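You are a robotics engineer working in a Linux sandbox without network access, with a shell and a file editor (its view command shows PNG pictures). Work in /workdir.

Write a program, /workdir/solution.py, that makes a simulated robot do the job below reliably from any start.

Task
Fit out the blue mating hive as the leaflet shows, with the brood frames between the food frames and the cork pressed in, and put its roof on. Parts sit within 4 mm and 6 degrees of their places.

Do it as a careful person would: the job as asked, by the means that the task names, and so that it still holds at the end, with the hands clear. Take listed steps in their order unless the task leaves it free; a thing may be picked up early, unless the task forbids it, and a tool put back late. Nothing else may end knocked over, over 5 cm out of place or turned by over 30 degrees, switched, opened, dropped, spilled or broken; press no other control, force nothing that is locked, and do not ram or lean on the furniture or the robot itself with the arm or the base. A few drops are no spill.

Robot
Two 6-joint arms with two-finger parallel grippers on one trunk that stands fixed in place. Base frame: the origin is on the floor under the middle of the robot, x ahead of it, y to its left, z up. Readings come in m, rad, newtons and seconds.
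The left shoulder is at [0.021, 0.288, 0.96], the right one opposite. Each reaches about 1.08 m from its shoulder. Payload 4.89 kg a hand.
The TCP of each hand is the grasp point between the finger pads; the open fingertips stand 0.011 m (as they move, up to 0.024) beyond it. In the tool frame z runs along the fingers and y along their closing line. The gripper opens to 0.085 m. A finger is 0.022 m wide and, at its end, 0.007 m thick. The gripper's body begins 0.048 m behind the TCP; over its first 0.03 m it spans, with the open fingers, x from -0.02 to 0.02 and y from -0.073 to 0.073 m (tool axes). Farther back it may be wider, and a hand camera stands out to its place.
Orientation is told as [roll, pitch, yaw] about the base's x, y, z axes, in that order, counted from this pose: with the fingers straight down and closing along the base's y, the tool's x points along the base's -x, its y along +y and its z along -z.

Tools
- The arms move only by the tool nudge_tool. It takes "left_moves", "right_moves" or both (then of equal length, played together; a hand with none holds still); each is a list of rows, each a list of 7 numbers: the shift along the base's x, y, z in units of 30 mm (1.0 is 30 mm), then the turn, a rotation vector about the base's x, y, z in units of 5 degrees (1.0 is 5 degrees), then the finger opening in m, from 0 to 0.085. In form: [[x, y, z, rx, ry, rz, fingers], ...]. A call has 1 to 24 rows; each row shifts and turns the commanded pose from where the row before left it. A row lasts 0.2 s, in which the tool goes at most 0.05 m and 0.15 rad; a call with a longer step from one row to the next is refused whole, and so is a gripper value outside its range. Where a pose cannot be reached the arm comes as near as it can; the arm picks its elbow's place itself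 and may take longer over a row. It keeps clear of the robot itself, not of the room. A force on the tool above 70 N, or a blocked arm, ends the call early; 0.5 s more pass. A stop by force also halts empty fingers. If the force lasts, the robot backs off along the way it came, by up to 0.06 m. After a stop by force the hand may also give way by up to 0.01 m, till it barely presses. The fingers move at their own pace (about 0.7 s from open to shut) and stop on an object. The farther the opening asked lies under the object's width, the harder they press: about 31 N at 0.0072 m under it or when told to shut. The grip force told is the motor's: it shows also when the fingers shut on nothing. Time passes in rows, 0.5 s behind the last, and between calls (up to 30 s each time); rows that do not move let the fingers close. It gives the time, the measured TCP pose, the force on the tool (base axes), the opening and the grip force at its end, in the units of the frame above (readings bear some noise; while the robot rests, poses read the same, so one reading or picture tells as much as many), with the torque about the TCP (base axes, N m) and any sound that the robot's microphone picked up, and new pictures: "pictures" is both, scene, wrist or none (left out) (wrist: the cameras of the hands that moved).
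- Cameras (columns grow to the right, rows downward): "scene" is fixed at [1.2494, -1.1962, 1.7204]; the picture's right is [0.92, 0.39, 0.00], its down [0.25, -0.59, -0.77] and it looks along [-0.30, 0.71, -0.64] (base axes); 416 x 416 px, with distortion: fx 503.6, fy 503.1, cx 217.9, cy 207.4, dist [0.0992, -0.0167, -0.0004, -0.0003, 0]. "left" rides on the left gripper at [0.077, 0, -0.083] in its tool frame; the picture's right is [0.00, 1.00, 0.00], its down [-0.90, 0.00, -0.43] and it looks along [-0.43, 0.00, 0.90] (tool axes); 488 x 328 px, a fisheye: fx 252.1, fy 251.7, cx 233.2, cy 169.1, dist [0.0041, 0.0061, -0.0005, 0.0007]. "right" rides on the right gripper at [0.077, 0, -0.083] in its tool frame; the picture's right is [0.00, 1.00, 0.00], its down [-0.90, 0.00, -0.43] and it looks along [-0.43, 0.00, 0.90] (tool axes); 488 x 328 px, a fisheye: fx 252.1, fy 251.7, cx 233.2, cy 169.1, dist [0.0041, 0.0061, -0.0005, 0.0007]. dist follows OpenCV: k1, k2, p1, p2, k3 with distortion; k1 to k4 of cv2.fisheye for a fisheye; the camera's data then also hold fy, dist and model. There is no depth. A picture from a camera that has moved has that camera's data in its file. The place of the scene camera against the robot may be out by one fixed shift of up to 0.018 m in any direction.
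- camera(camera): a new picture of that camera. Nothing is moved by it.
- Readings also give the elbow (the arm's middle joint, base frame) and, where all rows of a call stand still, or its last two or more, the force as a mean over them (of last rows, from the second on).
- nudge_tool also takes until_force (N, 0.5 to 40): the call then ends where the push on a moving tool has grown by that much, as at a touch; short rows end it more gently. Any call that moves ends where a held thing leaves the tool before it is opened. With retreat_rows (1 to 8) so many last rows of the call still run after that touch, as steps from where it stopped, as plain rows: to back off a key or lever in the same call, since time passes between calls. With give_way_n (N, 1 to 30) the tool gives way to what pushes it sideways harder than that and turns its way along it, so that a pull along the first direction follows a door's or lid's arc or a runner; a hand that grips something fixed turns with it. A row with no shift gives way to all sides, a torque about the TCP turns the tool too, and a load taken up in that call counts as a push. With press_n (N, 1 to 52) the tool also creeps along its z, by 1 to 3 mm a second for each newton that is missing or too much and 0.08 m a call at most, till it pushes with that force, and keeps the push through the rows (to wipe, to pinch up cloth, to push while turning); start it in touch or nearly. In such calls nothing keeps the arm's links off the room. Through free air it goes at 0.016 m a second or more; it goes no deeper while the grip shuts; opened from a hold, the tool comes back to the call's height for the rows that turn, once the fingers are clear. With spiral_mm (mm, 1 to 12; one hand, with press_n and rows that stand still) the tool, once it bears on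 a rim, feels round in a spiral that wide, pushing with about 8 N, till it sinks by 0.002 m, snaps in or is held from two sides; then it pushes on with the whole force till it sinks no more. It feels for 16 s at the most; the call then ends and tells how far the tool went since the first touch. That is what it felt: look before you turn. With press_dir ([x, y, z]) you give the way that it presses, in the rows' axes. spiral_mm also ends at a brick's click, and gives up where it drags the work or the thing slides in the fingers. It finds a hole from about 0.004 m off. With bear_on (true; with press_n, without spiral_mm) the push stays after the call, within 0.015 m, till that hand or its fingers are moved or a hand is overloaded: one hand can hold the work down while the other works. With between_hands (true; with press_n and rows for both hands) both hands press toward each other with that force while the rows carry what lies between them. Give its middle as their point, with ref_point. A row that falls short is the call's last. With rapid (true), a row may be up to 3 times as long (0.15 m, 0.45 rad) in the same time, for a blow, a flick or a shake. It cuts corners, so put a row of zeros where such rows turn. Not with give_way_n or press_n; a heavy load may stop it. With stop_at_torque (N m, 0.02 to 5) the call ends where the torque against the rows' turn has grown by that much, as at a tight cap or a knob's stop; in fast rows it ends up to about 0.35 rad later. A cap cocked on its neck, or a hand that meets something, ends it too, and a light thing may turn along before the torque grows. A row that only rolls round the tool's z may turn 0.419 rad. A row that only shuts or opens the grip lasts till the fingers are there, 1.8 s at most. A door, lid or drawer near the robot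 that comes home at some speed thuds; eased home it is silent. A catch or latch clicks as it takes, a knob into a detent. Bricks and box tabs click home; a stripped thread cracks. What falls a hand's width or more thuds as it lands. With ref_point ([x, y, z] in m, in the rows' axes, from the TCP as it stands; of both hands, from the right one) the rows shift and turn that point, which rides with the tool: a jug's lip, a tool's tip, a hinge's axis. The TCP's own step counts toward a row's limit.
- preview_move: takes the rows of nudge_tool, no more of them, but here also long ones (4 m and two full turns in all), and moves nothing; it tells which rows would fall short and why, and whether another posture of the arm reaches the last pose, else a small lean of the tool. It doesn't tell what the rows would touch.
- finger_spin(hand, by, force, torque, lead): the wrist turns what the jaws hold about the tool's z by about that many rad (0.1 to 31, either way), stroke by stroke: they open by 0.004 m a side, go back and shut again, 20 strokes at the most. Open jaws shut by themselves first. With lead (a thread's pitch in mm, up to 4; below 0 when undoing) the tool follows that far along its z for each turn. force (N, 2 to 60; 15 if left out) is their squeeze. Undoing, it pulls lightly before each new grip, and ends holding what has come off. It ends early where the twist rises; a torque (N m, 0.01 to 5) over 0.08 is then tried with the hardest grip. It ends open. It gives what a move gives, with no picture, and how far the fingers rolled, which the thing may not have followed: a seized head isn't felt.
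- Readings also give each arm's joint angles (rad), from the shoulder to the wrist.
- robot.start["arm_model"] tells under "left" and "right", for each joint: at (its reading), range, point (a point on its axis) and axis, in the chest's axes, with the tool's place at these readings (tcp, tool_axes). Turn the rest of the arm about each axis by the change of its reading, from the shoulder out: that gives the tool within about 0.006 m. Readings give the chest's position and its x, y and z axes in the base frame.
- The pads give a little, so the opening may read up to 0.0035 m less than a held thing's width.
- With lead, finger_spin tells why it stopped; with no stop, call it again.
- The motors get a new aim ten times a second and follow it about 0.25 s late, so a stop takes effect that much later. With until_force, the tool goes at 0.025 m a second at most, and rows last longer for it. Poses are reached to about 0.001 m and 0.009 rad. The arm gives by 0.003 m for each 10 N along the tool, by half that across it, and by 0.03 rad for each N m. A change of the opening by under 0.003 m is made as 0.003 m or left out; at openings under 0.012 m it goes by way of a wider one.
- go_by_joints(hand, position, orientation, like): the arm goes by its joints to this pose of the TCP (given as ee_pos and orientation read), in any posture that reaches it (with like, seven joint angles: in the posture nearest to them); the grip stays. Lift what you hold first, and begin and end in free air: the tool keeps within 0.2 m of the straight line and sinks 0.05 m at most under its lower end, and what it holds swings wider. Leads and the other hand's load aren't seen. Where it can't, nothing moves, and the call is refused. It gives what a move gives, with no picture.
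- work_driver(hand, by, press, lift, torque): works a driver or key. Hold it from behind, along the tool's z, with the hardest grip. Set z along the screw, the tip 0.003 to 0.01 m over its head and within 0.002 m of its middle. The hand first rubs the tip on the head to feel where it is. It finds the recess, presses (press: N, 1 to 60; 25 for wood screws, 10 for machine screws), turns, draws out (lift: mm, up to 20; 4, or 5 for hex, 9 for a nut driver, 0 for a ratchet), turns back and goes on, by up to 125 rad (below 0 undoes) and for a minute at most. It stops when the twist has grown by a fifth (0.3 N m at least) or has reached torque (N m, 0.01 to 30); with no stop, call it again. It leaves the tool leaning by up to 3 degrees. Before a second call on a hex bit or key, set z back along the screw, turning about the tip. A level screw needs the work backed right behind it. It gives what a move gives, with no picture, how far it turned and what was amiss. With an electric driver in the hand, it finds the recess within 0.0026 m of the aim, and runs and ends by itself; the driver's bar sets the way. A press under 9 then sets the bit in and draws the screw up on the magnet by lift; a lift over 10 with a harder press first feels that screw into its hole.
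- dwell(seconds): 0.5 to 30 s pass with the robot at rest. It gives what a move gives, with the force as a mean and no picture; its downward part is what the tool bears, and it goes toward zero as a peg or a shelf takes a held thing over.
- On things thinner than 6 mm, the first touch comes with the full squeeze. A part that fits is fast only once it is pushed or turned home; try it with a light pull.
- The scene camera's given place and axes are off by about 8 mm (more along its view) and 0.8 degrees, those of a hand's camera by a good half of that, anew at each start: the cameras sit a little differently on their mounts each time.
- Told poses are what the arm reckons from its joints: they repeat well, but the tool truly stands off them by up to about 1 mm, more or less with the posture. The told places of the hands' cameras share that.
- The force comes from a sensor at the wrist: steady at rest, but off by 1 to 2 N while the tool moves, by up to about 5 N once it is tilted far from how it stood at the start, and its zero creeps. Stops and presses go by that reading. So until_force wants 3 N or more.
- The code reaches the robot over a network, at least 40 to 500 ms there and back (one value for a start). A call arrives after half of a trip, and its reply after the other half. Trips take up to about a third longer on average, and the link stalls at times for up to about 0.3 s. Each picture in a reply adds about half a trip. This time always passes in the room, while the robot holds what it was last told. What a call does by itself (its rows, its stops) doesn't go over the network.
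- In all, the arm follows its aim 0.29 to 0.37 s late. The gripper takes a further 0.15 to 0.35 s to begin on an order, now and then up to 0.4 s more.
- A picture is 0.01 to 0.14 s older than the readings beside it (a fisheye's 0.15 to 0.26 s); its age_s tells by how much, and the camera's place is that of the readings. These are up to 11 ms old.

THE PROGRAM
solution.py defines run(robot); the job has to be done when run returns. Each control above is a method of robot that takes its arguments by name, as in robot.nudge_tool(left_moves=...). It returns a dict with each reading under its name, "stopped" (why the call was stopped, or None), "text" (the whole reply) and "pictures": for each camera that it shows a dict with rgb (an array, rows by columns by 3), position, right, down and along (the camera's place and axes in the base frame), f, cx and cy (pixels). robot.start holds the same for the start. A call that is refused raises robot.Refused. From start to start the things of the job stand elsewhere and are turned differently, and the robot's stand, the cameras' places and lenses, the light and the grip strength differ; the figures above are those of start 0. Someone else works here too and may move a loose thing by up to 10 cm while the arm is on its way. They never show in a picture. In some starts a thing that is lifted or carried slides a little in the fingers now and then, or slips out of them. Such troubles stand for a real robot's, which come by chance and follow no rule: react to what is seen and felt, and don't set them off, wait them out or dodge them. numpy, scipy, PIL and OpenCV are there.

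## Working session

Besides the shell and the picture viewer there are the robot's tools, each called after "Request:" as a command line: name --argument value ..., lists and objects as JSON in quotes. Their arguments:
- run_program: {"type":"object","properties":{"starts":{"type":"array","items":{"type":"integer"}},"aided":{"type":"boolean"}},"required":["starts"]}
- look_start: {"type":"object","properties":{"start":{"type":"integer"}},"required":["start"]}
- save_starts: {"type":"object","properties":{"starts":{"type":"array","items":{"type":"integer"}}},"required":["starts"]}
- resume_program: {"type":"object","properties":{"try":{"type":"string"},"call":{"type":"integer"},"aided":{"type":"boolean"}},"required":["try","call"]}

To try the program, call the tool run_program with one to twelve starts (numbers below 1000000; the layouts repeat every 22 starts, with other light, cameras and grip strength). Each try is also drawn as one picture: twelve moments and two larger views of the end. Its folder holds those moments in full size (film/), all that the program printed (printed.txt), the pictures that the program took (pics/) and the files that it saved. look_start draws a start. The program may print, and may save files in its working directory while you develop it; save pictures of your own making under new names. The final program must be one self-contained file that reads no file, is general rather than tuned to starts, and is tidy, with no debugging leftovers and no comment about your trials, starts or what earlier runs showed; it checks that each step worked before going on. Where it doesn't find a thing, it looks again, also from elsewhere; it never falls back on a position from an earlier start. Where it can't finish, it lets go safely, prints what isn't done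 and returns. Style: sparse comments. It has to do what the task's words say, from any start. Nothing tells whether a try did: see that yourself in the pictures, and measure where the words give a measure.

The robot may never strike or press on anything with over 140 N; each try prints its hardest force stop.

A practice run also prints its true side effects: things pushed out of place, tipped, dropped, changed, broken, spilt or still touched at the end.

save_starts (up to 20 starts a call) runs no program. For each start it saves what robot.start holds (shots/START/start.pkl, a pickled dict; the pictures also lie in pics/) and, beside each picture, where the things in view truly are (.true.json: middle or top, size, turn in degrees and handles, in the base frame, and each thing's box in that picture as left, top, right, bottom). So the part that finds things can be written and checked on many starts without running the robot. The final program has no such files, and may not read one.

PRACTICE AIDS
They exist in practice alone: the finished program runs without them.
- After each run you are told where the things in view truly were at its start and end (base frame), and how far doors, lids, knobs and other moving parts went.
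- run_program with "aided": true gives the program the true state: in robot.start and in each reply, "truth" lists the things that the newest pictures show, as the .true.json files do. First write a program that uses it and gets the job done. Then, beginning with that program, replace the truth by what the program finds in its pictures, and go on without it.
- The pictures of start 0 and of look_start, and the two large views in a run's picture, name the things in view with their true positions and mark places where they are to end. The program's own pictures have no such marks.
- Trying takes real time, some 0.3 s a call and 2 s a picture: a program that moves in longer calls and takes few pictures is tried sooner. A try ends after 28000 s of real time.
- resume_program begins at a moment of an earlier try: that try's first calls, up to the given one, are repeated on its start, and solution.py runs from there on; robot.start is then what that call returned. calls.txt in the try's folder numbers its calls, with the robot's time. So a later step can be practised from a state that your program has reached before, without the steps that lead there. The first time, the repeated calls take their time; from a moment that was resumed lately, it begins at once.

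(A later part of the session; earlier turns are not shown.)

View /workdir/view/m.png

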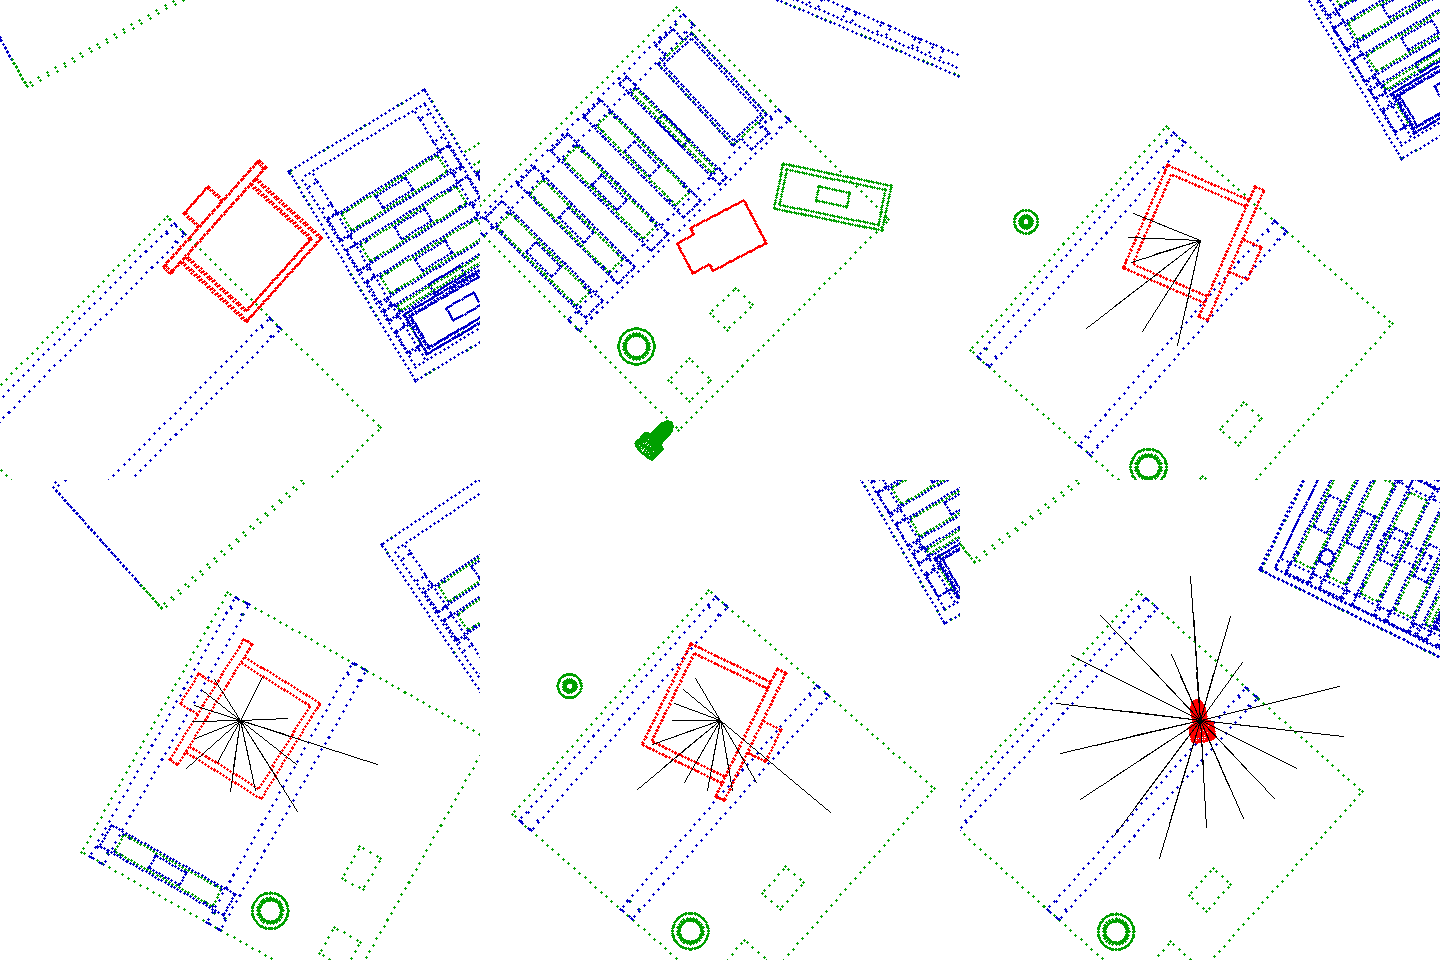

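```bash
cd /workdir; ls; ls dev dev/src dev/old; wc -l dev/src/*.py; cat dev/build.sh; cat dev/debug.py
```

```text
__pycache__
dev
log.txt
pics
runs
shots
solution.py
start0
view
dev:
ba.py
base0.py
bias.py
build.sh
cam.py
collect.py
debug.py
dims.py
ed.py
ev.py
fits.pkl
inj.sh
lg.sh
m.py
mont.py
mounts.pkl
old
ortho.py
p.py
pickerr.py
plans.py
scores.py
sheet.py
show.py
src
sum.py
t1.py
t10.py
t11.py
t12.py
t13.py
t14.py
t15.py
t16.py
t17.py
t18.py
t19.py
t2.py
t20.py
t21.py
t22.py
t23.py
t24.py
t25.py
t26.py
t27.py
t28.py
t3.py
t4.py
t5.py
t6.py
t7.py
t8.py
t9.py
truth.py
v.py
x13.npy
x15.npy
z.py

dev/old:
src_020
src_021
src_023
src_024
src_025
src_027
src_029b
src_031

dev/src:
10_head.py
20_models.py
30_vision.py
40_arm.py
50_parts.py
60_job.py
   92 dev/src/10_head.py
  141 dev/src/20_models.py
  310 dev/src/30_vision.py
  104 dev/src/40_arm.py
   89 dev/src/50_parts.py
  765 dev/src/60_job.py
 1501 total
#!/bin/bash
cd /workdir; cat dev/src/[0-8]*.py $@ > solution.py; python3 -m py_compile solution.py && wc -l solution.py


# ================================================================ DEBUG HOOKS
import pickle, sys, time, traceback
np.set_printoptions(precision=1, suppress=True, linewidth=200)
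LOG = open('log.txt', 'w')
STATE = {'calls': 0, 'truth': {}, 'dumps': [], 'job': None}
TRUE = {HIVE: 'hive body', FEEDER: 'frame feeder', EXCLUDER: 'queen excluder', FOOD: 'food frame', BROOD: 'brood frame', LID: 'feeder lid',
        SLIDE: 'entrance slide', COVER: 'inner cover', HOLDER: 'queen cell holder', ROOF: 'hive roof', CORK: 'vent cork', RACK: 'frame rack', LOADED_RACK: 'frame rack'}


def log(*a):
    print(f"[{STATE['calls']}]", *a, file=LOG, flush=True)


def vs_truth(t):
    if t.local is None:
        return 'unknown'
    c = (t.shape.corners.max(0) + t.shape.corners.min(0)) / 2
    p = apply(t.pose, c)
    s = f"at {np.round(p * 1000).astype(int)} yaw {yaw_of(t.pose) / DEG:.1f} tilt {tilt_of(t.pose) / DEG:.1f}"
    cands = [x for x in STATE['truth'].get(TRUE.get(t.shape), [])]
    if cands:
        x = min(cands, key=lambda x: norm(p - x['centre']))
        s += f" | err {(p - x['centre']) * 1000} dyaw {(yaw_of(t.pose) / DEG - x['yaw'] + 90) % 180 - 90:.1f} truetilt {x['tilt']}"
    return s


class Spy:
    def __init__(self, robot):
        self.robot, self.start, self.Refused = robot, robot.start, robot.Refused
        self.take(robot.start)

    def take(self, r):
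        new = {}
        for t in r.get('truth') or []:
            if t not in new.setdefault(t['name'], []):
                new[t['name']].append(t)
        STATE['truth'].update(new)

    def __getattr__(self, name):
        def call(**k):
            r = getattr(self.robot, name)(**k)
            STATE['calls'] += 1
            self.take(r)
            STATE['npic'] = STATE.get('npic', 0) + ('right' in (r.get('pictures') or {}))
            if k.get('press_n'):
                log('   press', np.array(r['right_force']), np.array(r['right_ee_pos']) * 1000, r['text'][:150].split('time_s')[0].strip())
            if r['stopped'] and 'force on the tool change' not in r['stopped'] or 'short' in r['text'] or 'sound' in r['text'].lower():
                log('   !', str(r['stopped'])[:60].replace('(right hand): the force on the tool changed', 'touch'), np.array(r['right_force']), np.array(r['right_ee_pos']) * 1000, [l for l in r['text'].split('\n') if 'short' in l or 'sound' in l.lower()])
            return r
        return call


def dump(tag):
    job = STATE['job']
    STATE['dumps'].append(dict(tag=tag, npic=STATE.get('npic', 0), call=STATE['calls'], mount=job.mount.copy(), gap=job.arm.gap, tool=job.arm.pose, held=job.held and job.held.name, grip=job.grip and tuple(job.grip._replace(kind=None)),
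                               poses={t.name: t.pose for t in job.others()}, truth=dict(STATE['truth'])))


_rated_fits = rated_fits


def rated_fits(*a, **k):
    r = _rated_fits(*a, **k)
    STATE['score'] = best(r)[0]
    return r


INJECT = {}
SKIP = False
SEED = 0
LAST = None
_send, _place = Arm.send, Job.place


def place(self):
    name = self.held.name
    if name not in STATE.setdefault('carried', []) and STATE['rng'].random() < max([p for k, p in INJECT.items() if k in name], default=0):
        STATE['armed'] = True
    STATE['carried'].append(name)
    _place(self)


def send(self, steps, **k):
    if STATE.get('armed') and len(steps) > 4:
        STATE['armed'] = False
        n = int(STATE['rng'].integers(1, len(steps)))
        grip = self.grip
        _send(self, steps[:max(n - 3, 0)])
        self.grip = self.gap + 0.012
        try:
            _send(self, steps[max(n - 3, 0):n + 1], hold=2)
        except Trouble:
            pass
        self.grip = grip
        log('INJECT', n, len(steps), self.pose[:3, 3] * 1000)
        raise Trouble('it slipped out of the fingers')
    _send(self, steps, **k)


Arm.send, Job.place = send, place


def hook(name, after):
    if not hasattr(Job, name):
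        return
    f = getattr(Job, name)

    def g(self, *a, **k):
        t0 = time.process_time()
        try:
            r = f(self, *a, **k)
        except (Trouble, Hopeless) as e:
            if name in ('attempt', 'free_hand', 'install', 'survey') or name == 'find' and a[0] is self.anchor:
                log(name, type(e).__name__.upper(), e)
                dump('trouble')
            raise
        after(self, r, time.process_time() - t0, *a, **k)
        return r
    setattr(Job, name, g)


def seen(tag):
    def after(self, r, dt, thing, *a, **k):
        log(f"  {tag} {thing.name} {bool(r)} score {STATE.get('score', 0):.2f}", vs_truth(thing))
        dump(f'{tag} {thing.name}')
    return after


def after_hold(self, r, dt, view):
    d = departure(self.held.local @ self.grip.grasp)
    log(f"  hold score {agreement(self.held, [view], self.others(self.held)):.2f} gap {self.arm.gap * 1000:.1f} slip {d[:3] / MM} {d[3:] / DEG} {dt:.1f}s", vs_truth(self.held))
    dump('hold ' + self.held.name)


def after_plan(self, r, dt, part, pose):
    if norm((pose - part.pose)[:3, 3]) > 1e-4:
        STATE['spent'] = STATE.get('spent', 0) + dt
    elif r is None:
        log('  plan NONE', part.name, f'{dt:.1f}s')
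    else:
        log('  plan', part.name, f"w {r.width * 1000:.0f} grasp yaw {yaw_of(r.grasp @ DOWN) / DEG:.0f} lean {tilt_of(r.grasp @ DOWN) / DEG:.0f} tip {apply(r.grasp, [0, 0, fingertip(r.width)]) * 1000} seat yaw {yaw_of(r.seat) / DEG:.0f} way {r.way * 1000} {dt:.1f}s")


def after_lower(self, r, dt, *a, **k):
    p = self.held
    if p:
        d = inv(p.base.pose) @ self.arm.pose @ p.local
        log(f"  lower stopped {bool(self.arm.stopped)} part-seat {(d - p.seat)[:3, 3] * 1000} force {self.arm.force}")


hook('match', seen('match'))
hook('check_hold', after_hold)
hook('plan', after_plan)
hook('lower', after_lower)
hook('calibrate', lambda self, r, dt: log('mount', departure(self.mount) * [1000, 1000, 1000, 57, 57, 57], vs_truth(self.hive)))
hook('seated', lambda self, r, dt, part: log('SEATED' if r else 'NOT SEATED', part.name, round(part.miss() * 1000, 1), (inv(part.base.pose) @ part.pose - part.seat)[:3, 3] * 1000))
hook('take', lambda self, r, dt, part, *a: log('fetched', part.name, True, f'gap {self.arm.gap * 1000:.1f}'))
hook('drag', lambda self, r, dt, part, way: log('dragged' if r else 'no drag', part.name, way * 1000))
hook('push', lambda self, r, dt, part, way: r and log('pushed', part.name, way * 1000))
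hook('regrip', lambda self, r, dt, part, views: log('regripped', part.name, f'{dt:.1f}s'))
hook('rummage', lambda self, r, dt, part, views, c, radius: (log(f'  rummage {part.name} r{radius} n{len(views)} {dt:.0f}s', *[f'\n[{STATE["calls"]}]     {s:.2f} {t} ' + vs_truth(part.at(P)) for s, P, t in sorted(r, key=first, reverse=True)[:2]]), dump('rummage ' + part.name)))
hook('attempt', lambda *a, **k: None)
hook('survey', lambda *a: None)
hook('find', lambda self, r, dt, part, *a: len(r) > 1 and (log('found', part.name, part.tumbled, vs_truth(part)), dump('found ' + part.name)))
hook('set_down', lambda self, r, dt, pose, rest: log('set down', pose[:3, 3] * 1000))
hook('press', lambda self, r, dt, part: log('pressed', part.name, r))
hook('touch', lambda self, r, dt, T: log('touch', round(r * 1000, 1)))
hook('install', lambda *a: None)
hook('free_hand', lambda self, r, dt: None)
hook('__init__', lambda self, r, dt, robot: STATE.update(job=self))
_run = run


_install = Job.install


def install(self, part):
    if STATE.get('over'):
        raise Hopeless('test over')
    STATE['over'] = part.name == LAST
    STATE['tries'] = 0
    try:
        _install(self, part)
    except Hopeless as e:
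        if not SKIP:
            raise
        print('SKIPPED', e)
        try:
            self.free_hand()
        except Trouble:
            pass


Job.install = install
_attempt = Job.attempt


def attempt(self, part, doubt):
    STATE['tries'] += 1
    if SKIP and STATE['tries'] > 7:
        log('install HOPELESS too many tries')
        raise Hopeless('too many tries')
    _attempt(self, part, doubt)


Job.attempt = attempt


def run(robot):
    STATE['rng'] = np.random.default_rng(int(np.asarray(robot.start['pictures']['scene']['rgb']).sum()) + SEED)
    try:
        _run(Spy(robot))
    except Exception:
        log(traceback.format_exc())
        print('EXC', sys.exc_info()[1])
    log('cpu', time.process_time())
    pickle.dump(STATE['dumps'], open('dumps.pkl', 'wb'))


hook('find_rack', lambda self, r, dt, s: (log('rack', vs_truth(self.rack)), dump('match rack')))
```

```bash
cd /workdir; cat dev/src/60_job.py
```

```text
# ---------------------------------------------------------------- the job

def steepest(T):
    """The steepest way along which the fingers can pass what is between them."""
    return unit(UP - T[:3, 1] * T[2, 1])


class Job:
    GLIMPSED, FOUND = 0.15, 0.3
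    BUMP = 8
    LEANS = (-2, 2, *range(-60, 61, 5))
    ROOMS = ((14, 0), (8, 0), (8, 5), (8, -5), (8, 8), (8, -8))
    DITHER = ((0, 0), (1.2, 0), (-1.2, 0), (0, 1.2), (0, -1.2), (2.4, 0), (-2.4, 0), (1.5, 1.5), (-1.5, -1.5),
              (1.5, -1.5), (-1.5, 1.5), (0, 2.4), (0, -2.4), (3.6, 0), (-3.6, 0))

    def __init__(self, robot):
        self.robot = robot
        self.arm = Arm(robot, 'right')
        self.mount = np.eye(4)
        self.camera = inv(self.arm.pose) @ View(robot.start['pictures']['right']).told
        self.hand = Thing('hand', gripper(85), self.arm.pose)
        self.hive, self.rack = Thing('hive', HIVE, level=TABLE), Thing('rack', LOADED_RACK, level=TABLE)
        self.leaflet = Thing('leaflet', LEAFLET, level=TABLE)
        self.parts = kit(self.hive)
        self.anchor = self.hive
        self.held = self.grip = self.source = self.doubted = self.table = None

    def others(self, *things):
        return [t for t in (self.hive, self.rack, self.leaflet, *self.parts) if t.local is not None and t not in things]

    def over_table(self, points):
        """How far the points lie within the part of the table on which things were seen to stand."""
        return -(np.atleast_2d(points)[:, :2] @ self.table[:, :2].T + self.table[:, 2]).max()

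    def room(self, place, part):
        """The level distance from a place to the nearest thing that stands up there, other than the part."""
        solid = np.concatenate([apply(other.pose, other.shape.edges[::2, :3]) for other in self.others(part)])
        return norm(solid[solid[:, 2] > TABLE + 0.01, :2] - place[:2]).min()

    def floor_at(self, point):
        return TABLE + BOARD * MM * (abs(apply(inv(self.rack.pose), point)[:2]).max() < 0.124)

    # -------- moving about

    def lifted(self, T, load=None):
        """The pose lifted till the hand and its load (points in the tool frame) pass over everything."""
        if load is None:
            load = apply(self.held.local, self.held.shape.corners) if self.held else np.empty((0, 3))
        top = max(thing.corners[:, 2].max() for thing in self.others(self.held, self.leaflet)) + 0.02
        return shift(z=max(0, top - apply(T, np.r_[gripper(20).corners, load])[:, 2].min())) @ T

    def raised(self, T, load=None):
        """The same, but tilted outward a little where the arm would fall short up there."""
        axis = np.cross(self.arm.outward(T[:3, 3]), UP)
        for tilt in range(0, 15, 2):
            P = self.lifted(shift(*T[:3, 3]) @ turn(*axis * tilt * DEG) @ shift(*-T[:3, 3]) @ T, load)
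            if self.arm.posture(P)[0] > Arm.SPARE:
                break
        return P

    def travel(self, T, grip=None, look=False):
        """Up, over and down to the pose; slowly and by feel where that is down among things."""
        start, end = self.raised(self.arm.pose), self.raised(T)
        path = [self.arm.drawn_in(start), *(self.arm.drawn_in(self.lifted(P)) for P in self.arm.line(start, end)), end]
        low = end[2, 3] - T[2, 3] > 0.005
        self.arm.move(*path, *[T] * (not low), grip=grip, look=look and not low)
        if low and not self.arm.stopped:
            self.arm.move(T, look=look, until_force=self.BUMP)
        if self.arm.stopped or norm((self.arm.pose - T)[:3, 3]) > 0.02:
            raise Trouble('the arm did not get where it was sent')

    def view(self):
        """The picture that came with the last move."""
        self.hand.pose = self.arm.pose
        fingers = Thing('hand', gripper(round(self.arm.gap / MM)), self.arm.pose)
        return View(self.arm.reply['pictures']['right'], self.mount, [fingers])

    def viewpoint(self, target, yaw, distance, lean=0.0):
        """A pose from which the camera looks at the target; the hand tilts outward where it must."""
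        for tilt in range(0, 60, 5):
            T = turn(*np.cross(self.arm.outward(target), UP) * tilt * DEG) @ hand(yaw, lean)
            T = self.lifted(shift(*(target - apply(T @ self.camera, [0, 0, distance]))) @ T)
            if self.arm.posture(T)[0] > Arm.SPARE:
                break
        return T if self.arm.reaches(T) and self.clear(T, 0.085, self.others(self.held)) else None

    def look_from(self, *poses):
        views = []
        for T in poses:
            if T is not None:
                with contextlib.suppress(Trouble):
                    self.travel(T, look=True)
                    views.append(self.view())
        return views

    # -------- finding things

    def survey(self):
        """Finds the hive, calibrates the hand camera on it, and finds the rack and the parts."""
        Arm(self.robot, 'left').move(shift(0.42, 0.45, 1.2) @ hand())
        scene, *wrists = ([View(self.robot.start['pictures'][name])] for name in ('scene', 'left', 'right'))
        for self.hive.pose in self.sightings(self.hive, scene, *wrists):
            if views := self.calibrate():
                break
        else:
            raise Hopeless('the hive was not found')

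        guesses = search(LEAFLET, FLAT, scene + views, [self.hive], self.hive.middle, 0.5, count=60)
        facing = [P for P in guesses if P[:3, 1] @ unit(P[:3, 3] - self.hive.middle) > 0.7]
        score, pose = best(rated_fits(self.leaflet, facing[:10], views, [self.hive], (30, 30, 1, 0.1, 0.1, 10), reaches=(12, 8, 4, 3)))
        self.leaflet.pose = pose if score > self.FOUND else None

        close = self.find_rack(self.sightings(self.rack, scene, views))
        for part in self.parts:
            seen, near, radius = (views + close, self.hive, 0.5) if part.shape in BULKY else (close, self.rack, 0.3)
            rests = part.rests if part.shape is HOLDER else [np.eye(4)]
            least = self.FOUND if part.shape in (LID, HOLDER, CORK) else self.GLIMPSED
            score = self.match(part, self.usual_poses(part, seen, near.middle, radius, rests), seen, least)
            if part.shape in BULKY and score < 1.3 * self.FOUND:
                with contextlib.suppress(Hopeless):
                    self.find(part)
            if part.local is not None and self.floor_at(part.middle) > TABLE:
                part.ride(self.rack)
        corners = np.concatenate([thing.corners for thing in self.others()])
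        self.table = ConvexHull(corners[corners[:, 2] < TABLE + 0.03, :2]).equations

    def sightings(self, thing, *groups):
        """The three likeliest places on the table for the thing, each as some group of pictures shows it."""
        others, rated, poses = self.others(thing, self.leaflet), [], []
        for views in groups:
            guesses = search(thing.shape, FLAT, views, others, (0.7, -0.1), 0.7, count=6)
            rated += rated_fits(thing, guesses, views, others, (30, 30, 10, 1, 1, 10), reaches=(12, 8, 4, 3, 2))
        for _, pose in sorted(rated, key=first, reverse=True):
            if all(norm((pose - other)[:2, 3]) > 0.1 for other in poses):
                poses.append(upright(pose))
        return poses[:3]

    def calibrate(self):
        """Fits the hive and the camera's mount to pictures from all round; gives these if they agree."""
        hive = self.hive
        for _ in range(3):
            middle = apply(hive.pose, [0, 0, RIM * MM])
            bearing = self.arm.posture(shift(*middle) @ hand())[2]
            views = self.look_from(*(self.viewpoint(middle, bearing + yaw * DEG, distance, lean * DEG) for yaw, distance, lean
                                     in ((-135, 0.3, -15), (-45, 0.22, -5), (45, 0.3, -10), (135, 0.22, -5))))
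            guesses = [mm(*aside) @ hive.pose for aside in itertools.product((-20, 0, 20), repeat=2)]
            guesses += [P for view in views for P in search(HIVE, FLAT, [view], [], middle, 0.15, 3)]
            singles = [best(rated_fits(hive, guesses, [view], [], (20, 20, 10, 1, 1, 10), reaches=(12, 6, 3))) for view in views]
            yaw = yaw_of(best(singles)[1])
            middle = np.median([pose[:2, 3] for _, pose in singles], 0)
            trials = []
            for flip in (0, np.pi):
                self.mount[:] = np.eye(4)
                found = fit(hive.at(shift(*middle, TABLE) @ turn(z=yaw + flip)), views, [],
                            (8, 8, 0.3, 0.1, 0.1, 8), (14, 8, 4, 3, 2), calibrate=True)
                trials.append(([agreement(found, [view]) for view in views], found.pose, self.mount.copy()))
            scores, hive.pose, self.mount[:] = max(trials, key=lambda trial: sum(trial[0]))
            if min(scores) > 0.45 * max(*scores, 0.55):
                return views
        return None

    def find_rack(self, sightings):
        """Looks at the likely places from close by till the loaded rack is seen; gives the picture that shows it."""
        rack, found = self.rack, [(0, None, None)]
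        for rack.pose, yaw in itertools.product(sightings, (90, 0, 180, 270)):
            if close := self.look_from(self.viewpoint(rack.middle, yaw_of(rack.pose) + yaw * DEG, 0.36, -20 * DEG)):
                guesses = search(rack.shape, FLAT, close, [], rack.middle, 0.15)
                found += [(*rated, close) for rated in self.fits(rack, guesses, close)]
            if best(found)[0] > self.FOUND:
                break
        score, pose, close = best(found)
        if score < self.GLIMPSED:
            raise Hopeless('the rack was not found')
        rack.pose, rack.shape = pose, RACK
        return close

    def fits(self, thing, guesses, views):
        """Rated fits that keep to what is known of how the thing stands."""
        within = functools.partial(rated_fits, thing, guesses, views, self.others(thing))
        if thing.level is None:
            sway = 10 if thing.tumbled else thing.sway
            return within((8, 8, max(1.5 if thing.shape.round else 3, sway / 2), sway, sway, 6))
        shifted = [] if thing.carrier else within((8, 8, 1, 0.15, 0.15, 6))
        return within((1.5, 1.5, 0.5, 0.15, 0.15, 0.7)) + [(score - 0.03, pose) for score, pose in shifted]

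    def match(self, thing, guesses, views, least):
        """Takes the best fit from these guesses as the thing's pose, if the pictures bear it out."""
        score, pose = best(self.fits(thing, guesses, views))
        if score > least:
            thing.pose = pose
        return score if score > least else 0

    def refit(self, thing, views, least=GLIMPSED):
        """Brings a pose up to date where the thing has hardly moved; tells how surely it is still there."""
        return self.match(thing, [thing.pose if thing.level is None else upright(thing.pose, thing.level)], views, least)

    def follow(self, thing, views):
        """The same for a thing that stands flat and may have been shifted."""
        score = self.refit(thing, views)
        if score > self.FOUND or not views:
            return score
        guesses = search(thing.shape, [shift(z=thing.level)], views, [], thing.middle, 0.2, 3)
        guesses = [P @ turn(z=np.pi * (abs(wrap(yaw_of(P) - yaw_of(thing.pose))) > np.pi / 2)) for P in guesses]
        return self.match(thing, guesses, views, max(1.5 * score, self.GLIMPSED)) or score

    def usual_poses(self, part, views, centre, radius, rests):
        """Where the part may stand in the rack, or lie flat in one of these ways."""
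        if part.shape in (FEEDER, EXCLUDER, BROOD, FOOD):
            return [self.rack.pose @ mm(x, 54.5, RAIL) for x in RACK_SLOTS]
        if part.shape is SLIDE:
            return [self.rack.pose @ mm(-21.5, -85, BOARD)]
        poses = search(part.shape, [part.shape.resting(rest, TABLE + 0.005) for rest in rests], views, self.others(part), centre, radius, 3)
        return [part.shape.resting(P, self.floor_at(P[:3, 3])) if part.shape.round else P for P in poses]

    @staticmethod
    def likelihood(thing, others):
        """Zero unless the table, a board or another thing bears it; else the share of it that is outside other things."""
        height = thing.corners[:, 2].min() - TABLE
        if height < -0.005 or height > 0.013 and all(thing.clearance(other) > 0.004 for other in others):
            return 0
        inner = apply(thing.pose, thing.shape.skin[:, :3] - 1.5 * MM * thing.shape.skin[:, 3:6])
        return np.all([other.distance(inner) > 0 for other in others], 0).mean()

    def rummage(self, part, views, centre, radius):
        """Rated poses for a part that may lie any way up, on the table or on top of something."""
        if not views:
            return []
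        shape, others, part.tumbled = part.shape, self.others(part), False

        def weighed(fits, weight, tumbled):
            return [(score * weight * self.likelihood(part.at(pose), others), pose, tumbled) for score, pose in fits
                    if norm((apply(pose, shape.middle) - centre)[:2]) < 1.5 * radius]

        usual = self.usual_poses(part, views, centre, radius, part.rests) + [part.base.pose @ part.seat]
        rated = weighed(self.fits(part, usual, views), 1.1, False)
        if part.home is None and best(rated)[0] > 1.3 * self.FOUND:
            return rated
        tips = [turn(y=tilt * DEG) @ turn(z=side * DEG) for tilt in range(0, 181, 30)
                for side in range(0, 1 if shape.round or tilt % 180 == 0 else 180, 30)]
        guesses = [] if part.local is None else [mm(*aside) @ pose for pose in (part.pose, shape.resting(part.pose, TABLE + 0.005))
                                                 for aside in itertools.product((-12, 0, 12), repeat=2)]
        for height in (4, 50, 100, 130):
            rests = [shape.resting(tip, TABLE + height * MM) for tip in tips]
            guesses += search(shape, rests, views, others, centre, radius, 2)[:24 if height < 10 else 8]
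        guesses += [P @ turn(z=np.pi) for P in guesses if shape is COVER]
        fits = rated_fits(part, guesses, views, others, (15, 15, 15, 20, 20, 20), reaches=(10, 7, 5, 4, 3, 2),
                          pivot=shift(*shape.middle))
        fits = [(score, pose @ turn(z=np.pi * (shape is SLIDE and pose[2, 1] > 0.5))) for score, pose in fits]
        return rated + weighed(fits, 0.7 if part.home is None else 1, True)

    def outlooks(self, thing):
        """Poses from which to look at the thing's last place, the best first."""
        distance = 0.22 + norm(thing.corners - thing.middle).max() * 0.7
        skin = thing.shape.skin[::3]
        points, normals = apply(thing.pose, skin[:, :3]), skin[:, 3:6] @ thing.pose[:3, :3].T
        rated = []
        for k in range(4):
            T = self.viewpoint(thing.middle, yaw_of(thing.pose) + (k + 0.5) * np.pi / 2, distance, 5 * DEG)
            if T is not None:
                eye = (T @ self.camera)[:3, 3]
                area = np.maximum((normals * unit(eye - points)).sum(1), 0)
                for other in self.others(self.held):
< truncated lines 265-489 >
...s None else max(0, tilt_of(plan.grasp @ DOWN) - 36 * DEG)

    def pull_in(self, part):
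        """Slides a bulky part that lies flat to where it is easier to take, if there is such a place."""
        if part.shape not in BULKY or tilt_of(part.pose) > 15 * DEG or part.corners[:, 2].min() > TABLE + 0.015:
            return False
        if (now := self.awkwardness(part, part.pose)) < 0.3:
            return False
        rated = [(self.awkwardness(part, shift(*way * 0.7) @ part.pose), way) for way in self.ways(part)]
        return any(self.drag(part, way) for then, way in sorted(rated, key=first) if then < now - 0.1)

    def regrip(self, part, views):
        """Takes the part by whatever is in reach and puts it down afresh, best so that one grip then gets it to its seat."""
        grips = {}
        for plan in itertools.islice(self.grips(part, part.pose, part.holds, range(-180, 180, 10)), 300):
            grips.setdefault(plan.kind, plan)
        options = [option for slant in (0, 45 * DEG) if grips
                   for option in itertools.islice(self.stagings(part, grips.values(), self.spots(part), slant), 30)]
        if not options:
            ways = sorted(self.ways(part), key=lambda way: -self.room(part.middle + way, part))[:12]
            for shove, way in itertools.product([self.drag] if part.shape in BULKY else [self.push, self.drag], ways):
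                if shove(part, way):
                    break
            raise Trouble(f'no grip reaches the {part.name}')
        plan, pose, rest = next((option for option in options if self.plan(part, option[2])), options[-1])
        self.take(part, plan, views)
        self.set_down(pose, rest)

    def stagings(self, part, grips, spots, slant):
        """For each spot: a grip, the pose to let go at, slanted if the hand needs that, and the pose that the part then tips over to."""
        for spot in spots:
            middle, floor = shift(*apply(spot, part.shape.middle)), part.at(spot).corners[:, 2].min()
            for plan in grips:
                rest = min((spot @ spin for spin in part.spins), key=lambda P: round((P @ plan.grasp)[2, 2], 1))
                T = rest @ plan.grasp
                pose, excess = rest, tilt_of(T @ DOWN) - 55 * DEG
                if slant and excess < slant and floor < TABLE + 0.012:
                    pose = part.shape.resting(middle @ turn(*unit(np.cross(UP, T[:3, 2])) * max(excess, 0)) @ inv(middle) @ rest, floor)
                    lowest = apply(pose @ plan.grasp, gripper(round(plan.opening / MM)).corners)[:, 2].min()
                    pose = shift(z=np.clip(floor + 0.002 - lowest, 0, 0.015)) @ pose
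                if self.suits(part, plan, pose, plan.opening):
                    yield plan, pose, rest
                    break

    def ways(self, part):
        """Free ways along which a part could be slid, the short ones and those toward the robot first."""
        inward = -self.arm.outward(part.middle)
        gaps = {other: min(0.015, part.at(mm(z=4) @ part.pose).clearance(other) - MM) for other in self.others(part)}
        for length, angle in itertools.product((0.04, 0.06, 0.09, 0.12), sorted(range(-160, 181, 20), key=abs)):
            way = apply(turn(z=angle * DEG), inward * length)
            if self.over_table(part.middle + way) > min(0.05, self.over_table(part.middle)) and all(
                    part.at(shift(*way * k + UP * 0.004) @ part.pose).clearance(other) > gap
                    for k in (0.5, 1) for other, gap in gaps.items()):
                yield way

    def drag(self, part, way):
        """Slides the part under the shut fingertips; tells whether there was a place to press on."""
        skin = part.shape.skin[part.shape.skin[:, 3:6] @ part.pose[2, :3] > 0.7]
        spots = apply(part.pose, skin[:, :3])
        aside = norm((spots - part.middle)[:, :2])
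        near = (aside < 0.06) & ~part.hides(part.middle + UP, spots + UP * MM)
        spots = spots[near][np.argsort((aside + 2 * spots[:, 2])[near])]
        outward = self.arm.outward(part.middle)
        for tilt, spot, yaw in itertools.product(range(0, 46, 5), spots[::1 + len(spots) // 40], (0, 45, -45, 90)):
            T = turn(*np.cross(outward, UP) * tilt * DEG) @ hand(np.arctan2(outward[1], outward[0]) + yaw * DEG)
            T = shift(*spot + UP * (0.003 + 0.011 * np.sin(tilt * DEG))) @ T @ shift(z=-fingertip(0))
            if self.passable(T) and self.clear(T, 0.0, self.others()) and self.clear(shift(*way) @ T, 0.0, self.others(part)):
                self.travel(shift(z=0.015) @ T, grip=0.0)
                self.arm.fingers(0.0)
                self.lower(0.03)
                self.arm.send([(way * 0, way * 0)] * 3 + [(way / 12, way * 0)] * 12, press_n=13, press_dir=[0, 0, -1])
                self.arm.slide(UP * 0.05, step=0.01)
                part.pose = shift(*way) @ part.pose
                return True
        return False

    def push(self, part, way):
        """Shoves the part along with the shut fingertips; tells whether there was room for them behind it."""
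        for tilt, bearing, yaw in itertools.product((0, 25, 45), range(0, 360, 45), range(0, 360, 90)):
            T = shift(*part.middle) @ turn(z=bearing * DEG) @ turn(y=tilt * DEG) @ hand(yaw * DEG) @ shift(z=-fingertip(0))
            T = gripper(0).resting(T, part.corners[:, 2].min() + 0.004)
            while Thing('hand', gripper(0), T).clearance(part) < 0.004:
                T = shift(*unit(way) * -0.005) @ T
            stroke = [shift(*way * k) @ T for k in (1, 0.75, 0.5, 0.25)]
            if self.arm.reaches(T, *stroke) and all(self.clear(P, 0.0, self.others(part)) for P in stroke):
                if (out := self.way_out(T, 0.0, self.others())) is not None:
                    self.travel(shift(*out) @ T, grip=0.0)
                    self.arm.fingers(0.0)
                    if self.reach_in(T, out, skim=True):
                        self.arm.slide(way, step=0.005, until_force=4)
                        part.pose = shift(*(self.arm.pose - T)[:2, 3]) @ part.pose
                    self.arm.move(T, shift(*out) @ T, until_force=self.BUMP)
                    return True
        return False

    def spots(self, part):
        """Free poses to put the part down at: where it first stood, then on the table with the most room around."""
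        if part.home is not None and norm((part.home - part.pose)[:3, 3]) > 0.01:
            yield part.home
        others = self.others(part)
        places = [p for p in part.middle[:2] + np.mgrid[-12:13, -12:13].reshape(2, -1).T * 0.04 if self.over_table(p) > 0.03]
        for place in sorted(places, key=lambda p: 0.1 * norm(p - self.arm.base[:2]) - self.room(p, part))[:25]:
            for rest, yaw in itertools.product(part.rests, range(0, 360, 30)):
                pose = turn(z=yaw * DEG) @ rest @ shift(*-part.shape.middle)
                pose = part.shape.resting(shift(*place) @ pose, self.floor_at([*place, TABLE]))
                there = part.at(mm(z=6) @ pose)
                if self.over_table(there.corners) > -0.02 and all(there.clearance(other) > 0.005 for other in others):
                    yield pose

    # -------- placing

    def aim(self, rise, aside=(0, 0)):
        """The tool pose that holds the part this far over its place. With the slide, the hand leans clear of the wall."""
        part = self.held
        for lean in range(10 if part.shape is SLIDE else 1):
            T = part.entry(self.grip.seat) @ turn(x=lean * DEG) @ inv(part.local)
            if part.shape is not SLIDE or Thing('hand', gripper(28), self.hive.pose @ T).clearance(self.hive) > 0.5 * MM:
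                break
        return shift(z=rise) @ part.base.pose @ mm(*aside) @ T

    def glance(self, T, thing):
        """A pose near this one from which the camera sees much of the thing, past what the hand holds."""
        self.arm.send([], look=True)
        view, edges, outward = self.view(), thing.shape.edges[::3], self.arm.outward(T[:3, 3])
        rated = [(0, T)]
        for back, aside, rise in itertools.product((0, 0.06, 0.12, 0.18), (-0.18, -0.09, 0, 0.09, 0.18), (0, 0.06, 0.12)):
            P = self.raised(shift(*np.cross(UP, outward) * aside - outward * back + UP * rise) @ T)
            load = self.held.at(P @ self.held.local)
            if self.arm.reaches(P) and self.over_table(load.middle) > 0.04:
                seen = view.moved(P @ inv(self.arm.pose)).shows(apply(thing.pose, edges[:, :3]), thing, [load])
                rated.append((abs(edges[seen, 3:5]).sum(0).prod(), P))
        return best(rated)[1]

    def sight(self):
        """From the last picture, updates the held part and its base; tells whether that is in sight."""
        view = self.view()
        self.check_hold(view)
        seen = self.follow(self.anchor, [view])
        if self.held.base is not self.anchor:
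            self.refit(self.held.base, [view])
        return seen

    def trim(self, target):
        """Goes to the tool pose, with the held part's origin as near to its aim as the arm steps."""
        self.arm.move(target)
        for _ in range(3):
            error = ((target - self.arm.pose) @ self.held.local)[:3, 3] * [1, 1, 0]
            if abs(error).max() < 0.55 * MM:
                break
            self.arm.slide(np.rint(error / MM) * MM)

    def place(self):
        """Lowers the held part into its seat by sight, and by feel where it catches."""
        part, rise = self.held, self.held.mouth
        above = self.raised(self.aim(rise))
        for aside in (part.shape in BULKY, True):
            self.travel(self.glance(above, self.anchor) if aside else above, look=True)
            if self.sight():
                break
        else:
            raise Trouble('the hive is not in sight')
        if not self.arm.reaches(self.aim(rise), spare=-0.01) or tilt_of(self.aim(rise) @ DOWN) > 70 * DEG:
            raise Trouble(f'the {part.name} has swung in the fingers')
        off_wall = -4 * (part.shape is SLIDE)
        self.arm.move(self.raised(self.aim(rise, (0, 3 * off_wall))))
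        self.arm.move(self.aim(rise, (0, off_wall)), step=0.02, until_force=6)
        if self.arm.stopped:
            self.arm.slide(UP * 0.015)
            rise = ((self.arm.pose - self.aim(0)) @ part.local)[2, 3]
        over_rim, within, stops = iter(self.DITHER), iter(self.DITHER), []
        while aside := next(over_rim if (on_rim := part.shape is SLIDE or rise > 0.025) else within, None):
            self.arm.send([], look=True)
            if part.shape in BULKY:
                self.check_hold(self.view())
            else:
                self.sight()
            self.trim(self.aim(rise, np.multiply(aside[::-1] if on_rim else aside, 1 + (part.shape is ROOF))))
            self.lower(rise + (0.0 if part.shape is SLIDE else 0.012))
            height = ((self.arm.pose - self.aim(0)) @ part.local)[2, 3]
            stops += [height] * (not on_rim)
            if height < part.leeway or len(stops) > 7 and height < min(0.015, min(stops) + MM):
                return self.let_go()
            rise = height + 0.005
            self.arm.slide(UP * 0.005)
        raise Trouble(f'the {part.name} does not go in')

    def touch(self, T):
        """The height at which the fingertips meet something under this pose."""
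        self.arm.move(shift(z=T[2, 3] - self.arm.pose[2, 3]) @ self.arm.pose, T, step=0.01)
        self.lower(0.04)
        return self.arm.pose[2, 3]

    def press(self, part):
        """Pushes the part home with the shut fingertips, unless it stands cocked; tells by touch whether it is home."""
        top = apply(part.nearest_seat(), [0, 0, part.shape.corners[:, 2].max()])
        poses = [shift(*top + UP * 0.02) @ hand(yaw_of(self.arm.pose @ DOWN) + k * np.pi / 2) @ shift(z=-fingertip(0)) for k in range(4)]
        above = next((T for T in poses if self.passable(T)), poses[0])
        self.travel(above, grip=0.0)
        self.arm.fingers(0.0)
        floor = self.touch(shift(*self.hive.pose[:3, 1] * 0.03) @ above)
        height = self.touch(above) - floor
        for _ in range(2 * int(0.009 < height < 0.0185)):
            self.arm.send([], hold=8, press_n=40)
            height = self.touch(above) - floor
            if height < 0.014:
                break
        self.arm.slide(UP * 0.06)
        self.arm.fingers(0.05)
        return 0.009 < height < 0.014

    def seated(self, part):
        """Whether the part is seen to sit in its place; in doubt, it is looked at from elsewhere too."""
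        guesses = [inv(part.base.pose) @ part.nearest_seat(), part.local]
        views = []
        for T in [self.arm.pose] * (part.shape not in BULKY) + self.outlooks(part)[:2]:
            views += self.look_from(T)
            if not views:
                continue
            self.refit(self.anchor, views)
            if self.match(part, [part.base.pose @ guess for guess in guesses], views, self.GLIMPSED) and part.miss() < part.tolerance:
                return True
        return False

    # -------- the steps

    def attempt(self, part, doubt):
        views = self.find(part, doubt)
        if part.miss() > 0.7 * part.tolerance:
            if self.pull_in(part):
                raise Trouble(f'the {part.name} lies out of the way')
            plan = self.plan(part, part.pose)
            if plan is None:
                self.regrip(part, views)
                raise Trouble(f'the {part.name} lies the wrong way')
            self.take(part, plan, views)
            self.place()
        part.ride(part.base)
        if not (self.press(part) if part.shape is CORK else self.seated(part)):
            raise Trouble(f'the {part.name} does not sit right')
        part.level = part.nearest_seat()[2, 3]
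        part.pose = upright(part.pose, part.level)

    def install(self, part):
            try:
                if tried or part.shape is ROOF:
                    self.free_hand()
                    self.follow(self.anchor, self.look_from(*self.outlooks(self.anchor)[:2]))
                self.attempt(part, doubt=max(0, tried - 1))
                break
            except (Trouble, self.robot.Refused) as trouble:
                reason = str(trouble)
        else:
            raise Hopeless(reason)
        if part.shape is COVER:
            part.ride(None)
            self.hive.ride(part)
            self.anchor = part

    def withdraw(self):
        for _ in range(3):
            with contextlib.suppress(Trouble, self.robot.Refused):
                self.free_hand()
                return self.travel(shift(0.5, -0.3, 1.1) @ hand(), grip=0.085)


def run(robot):
    job = Job(robot)
    left = list(job.parts)
    try:
        job.survey()
        while left:
            job.install(left[0])
            left.pop(0)
    except Hopeless as reason:
        print(f'Stopped: {reason}. Not fitted: {", ".join(part.name for part in left)}.')
    job.withdraw()
```

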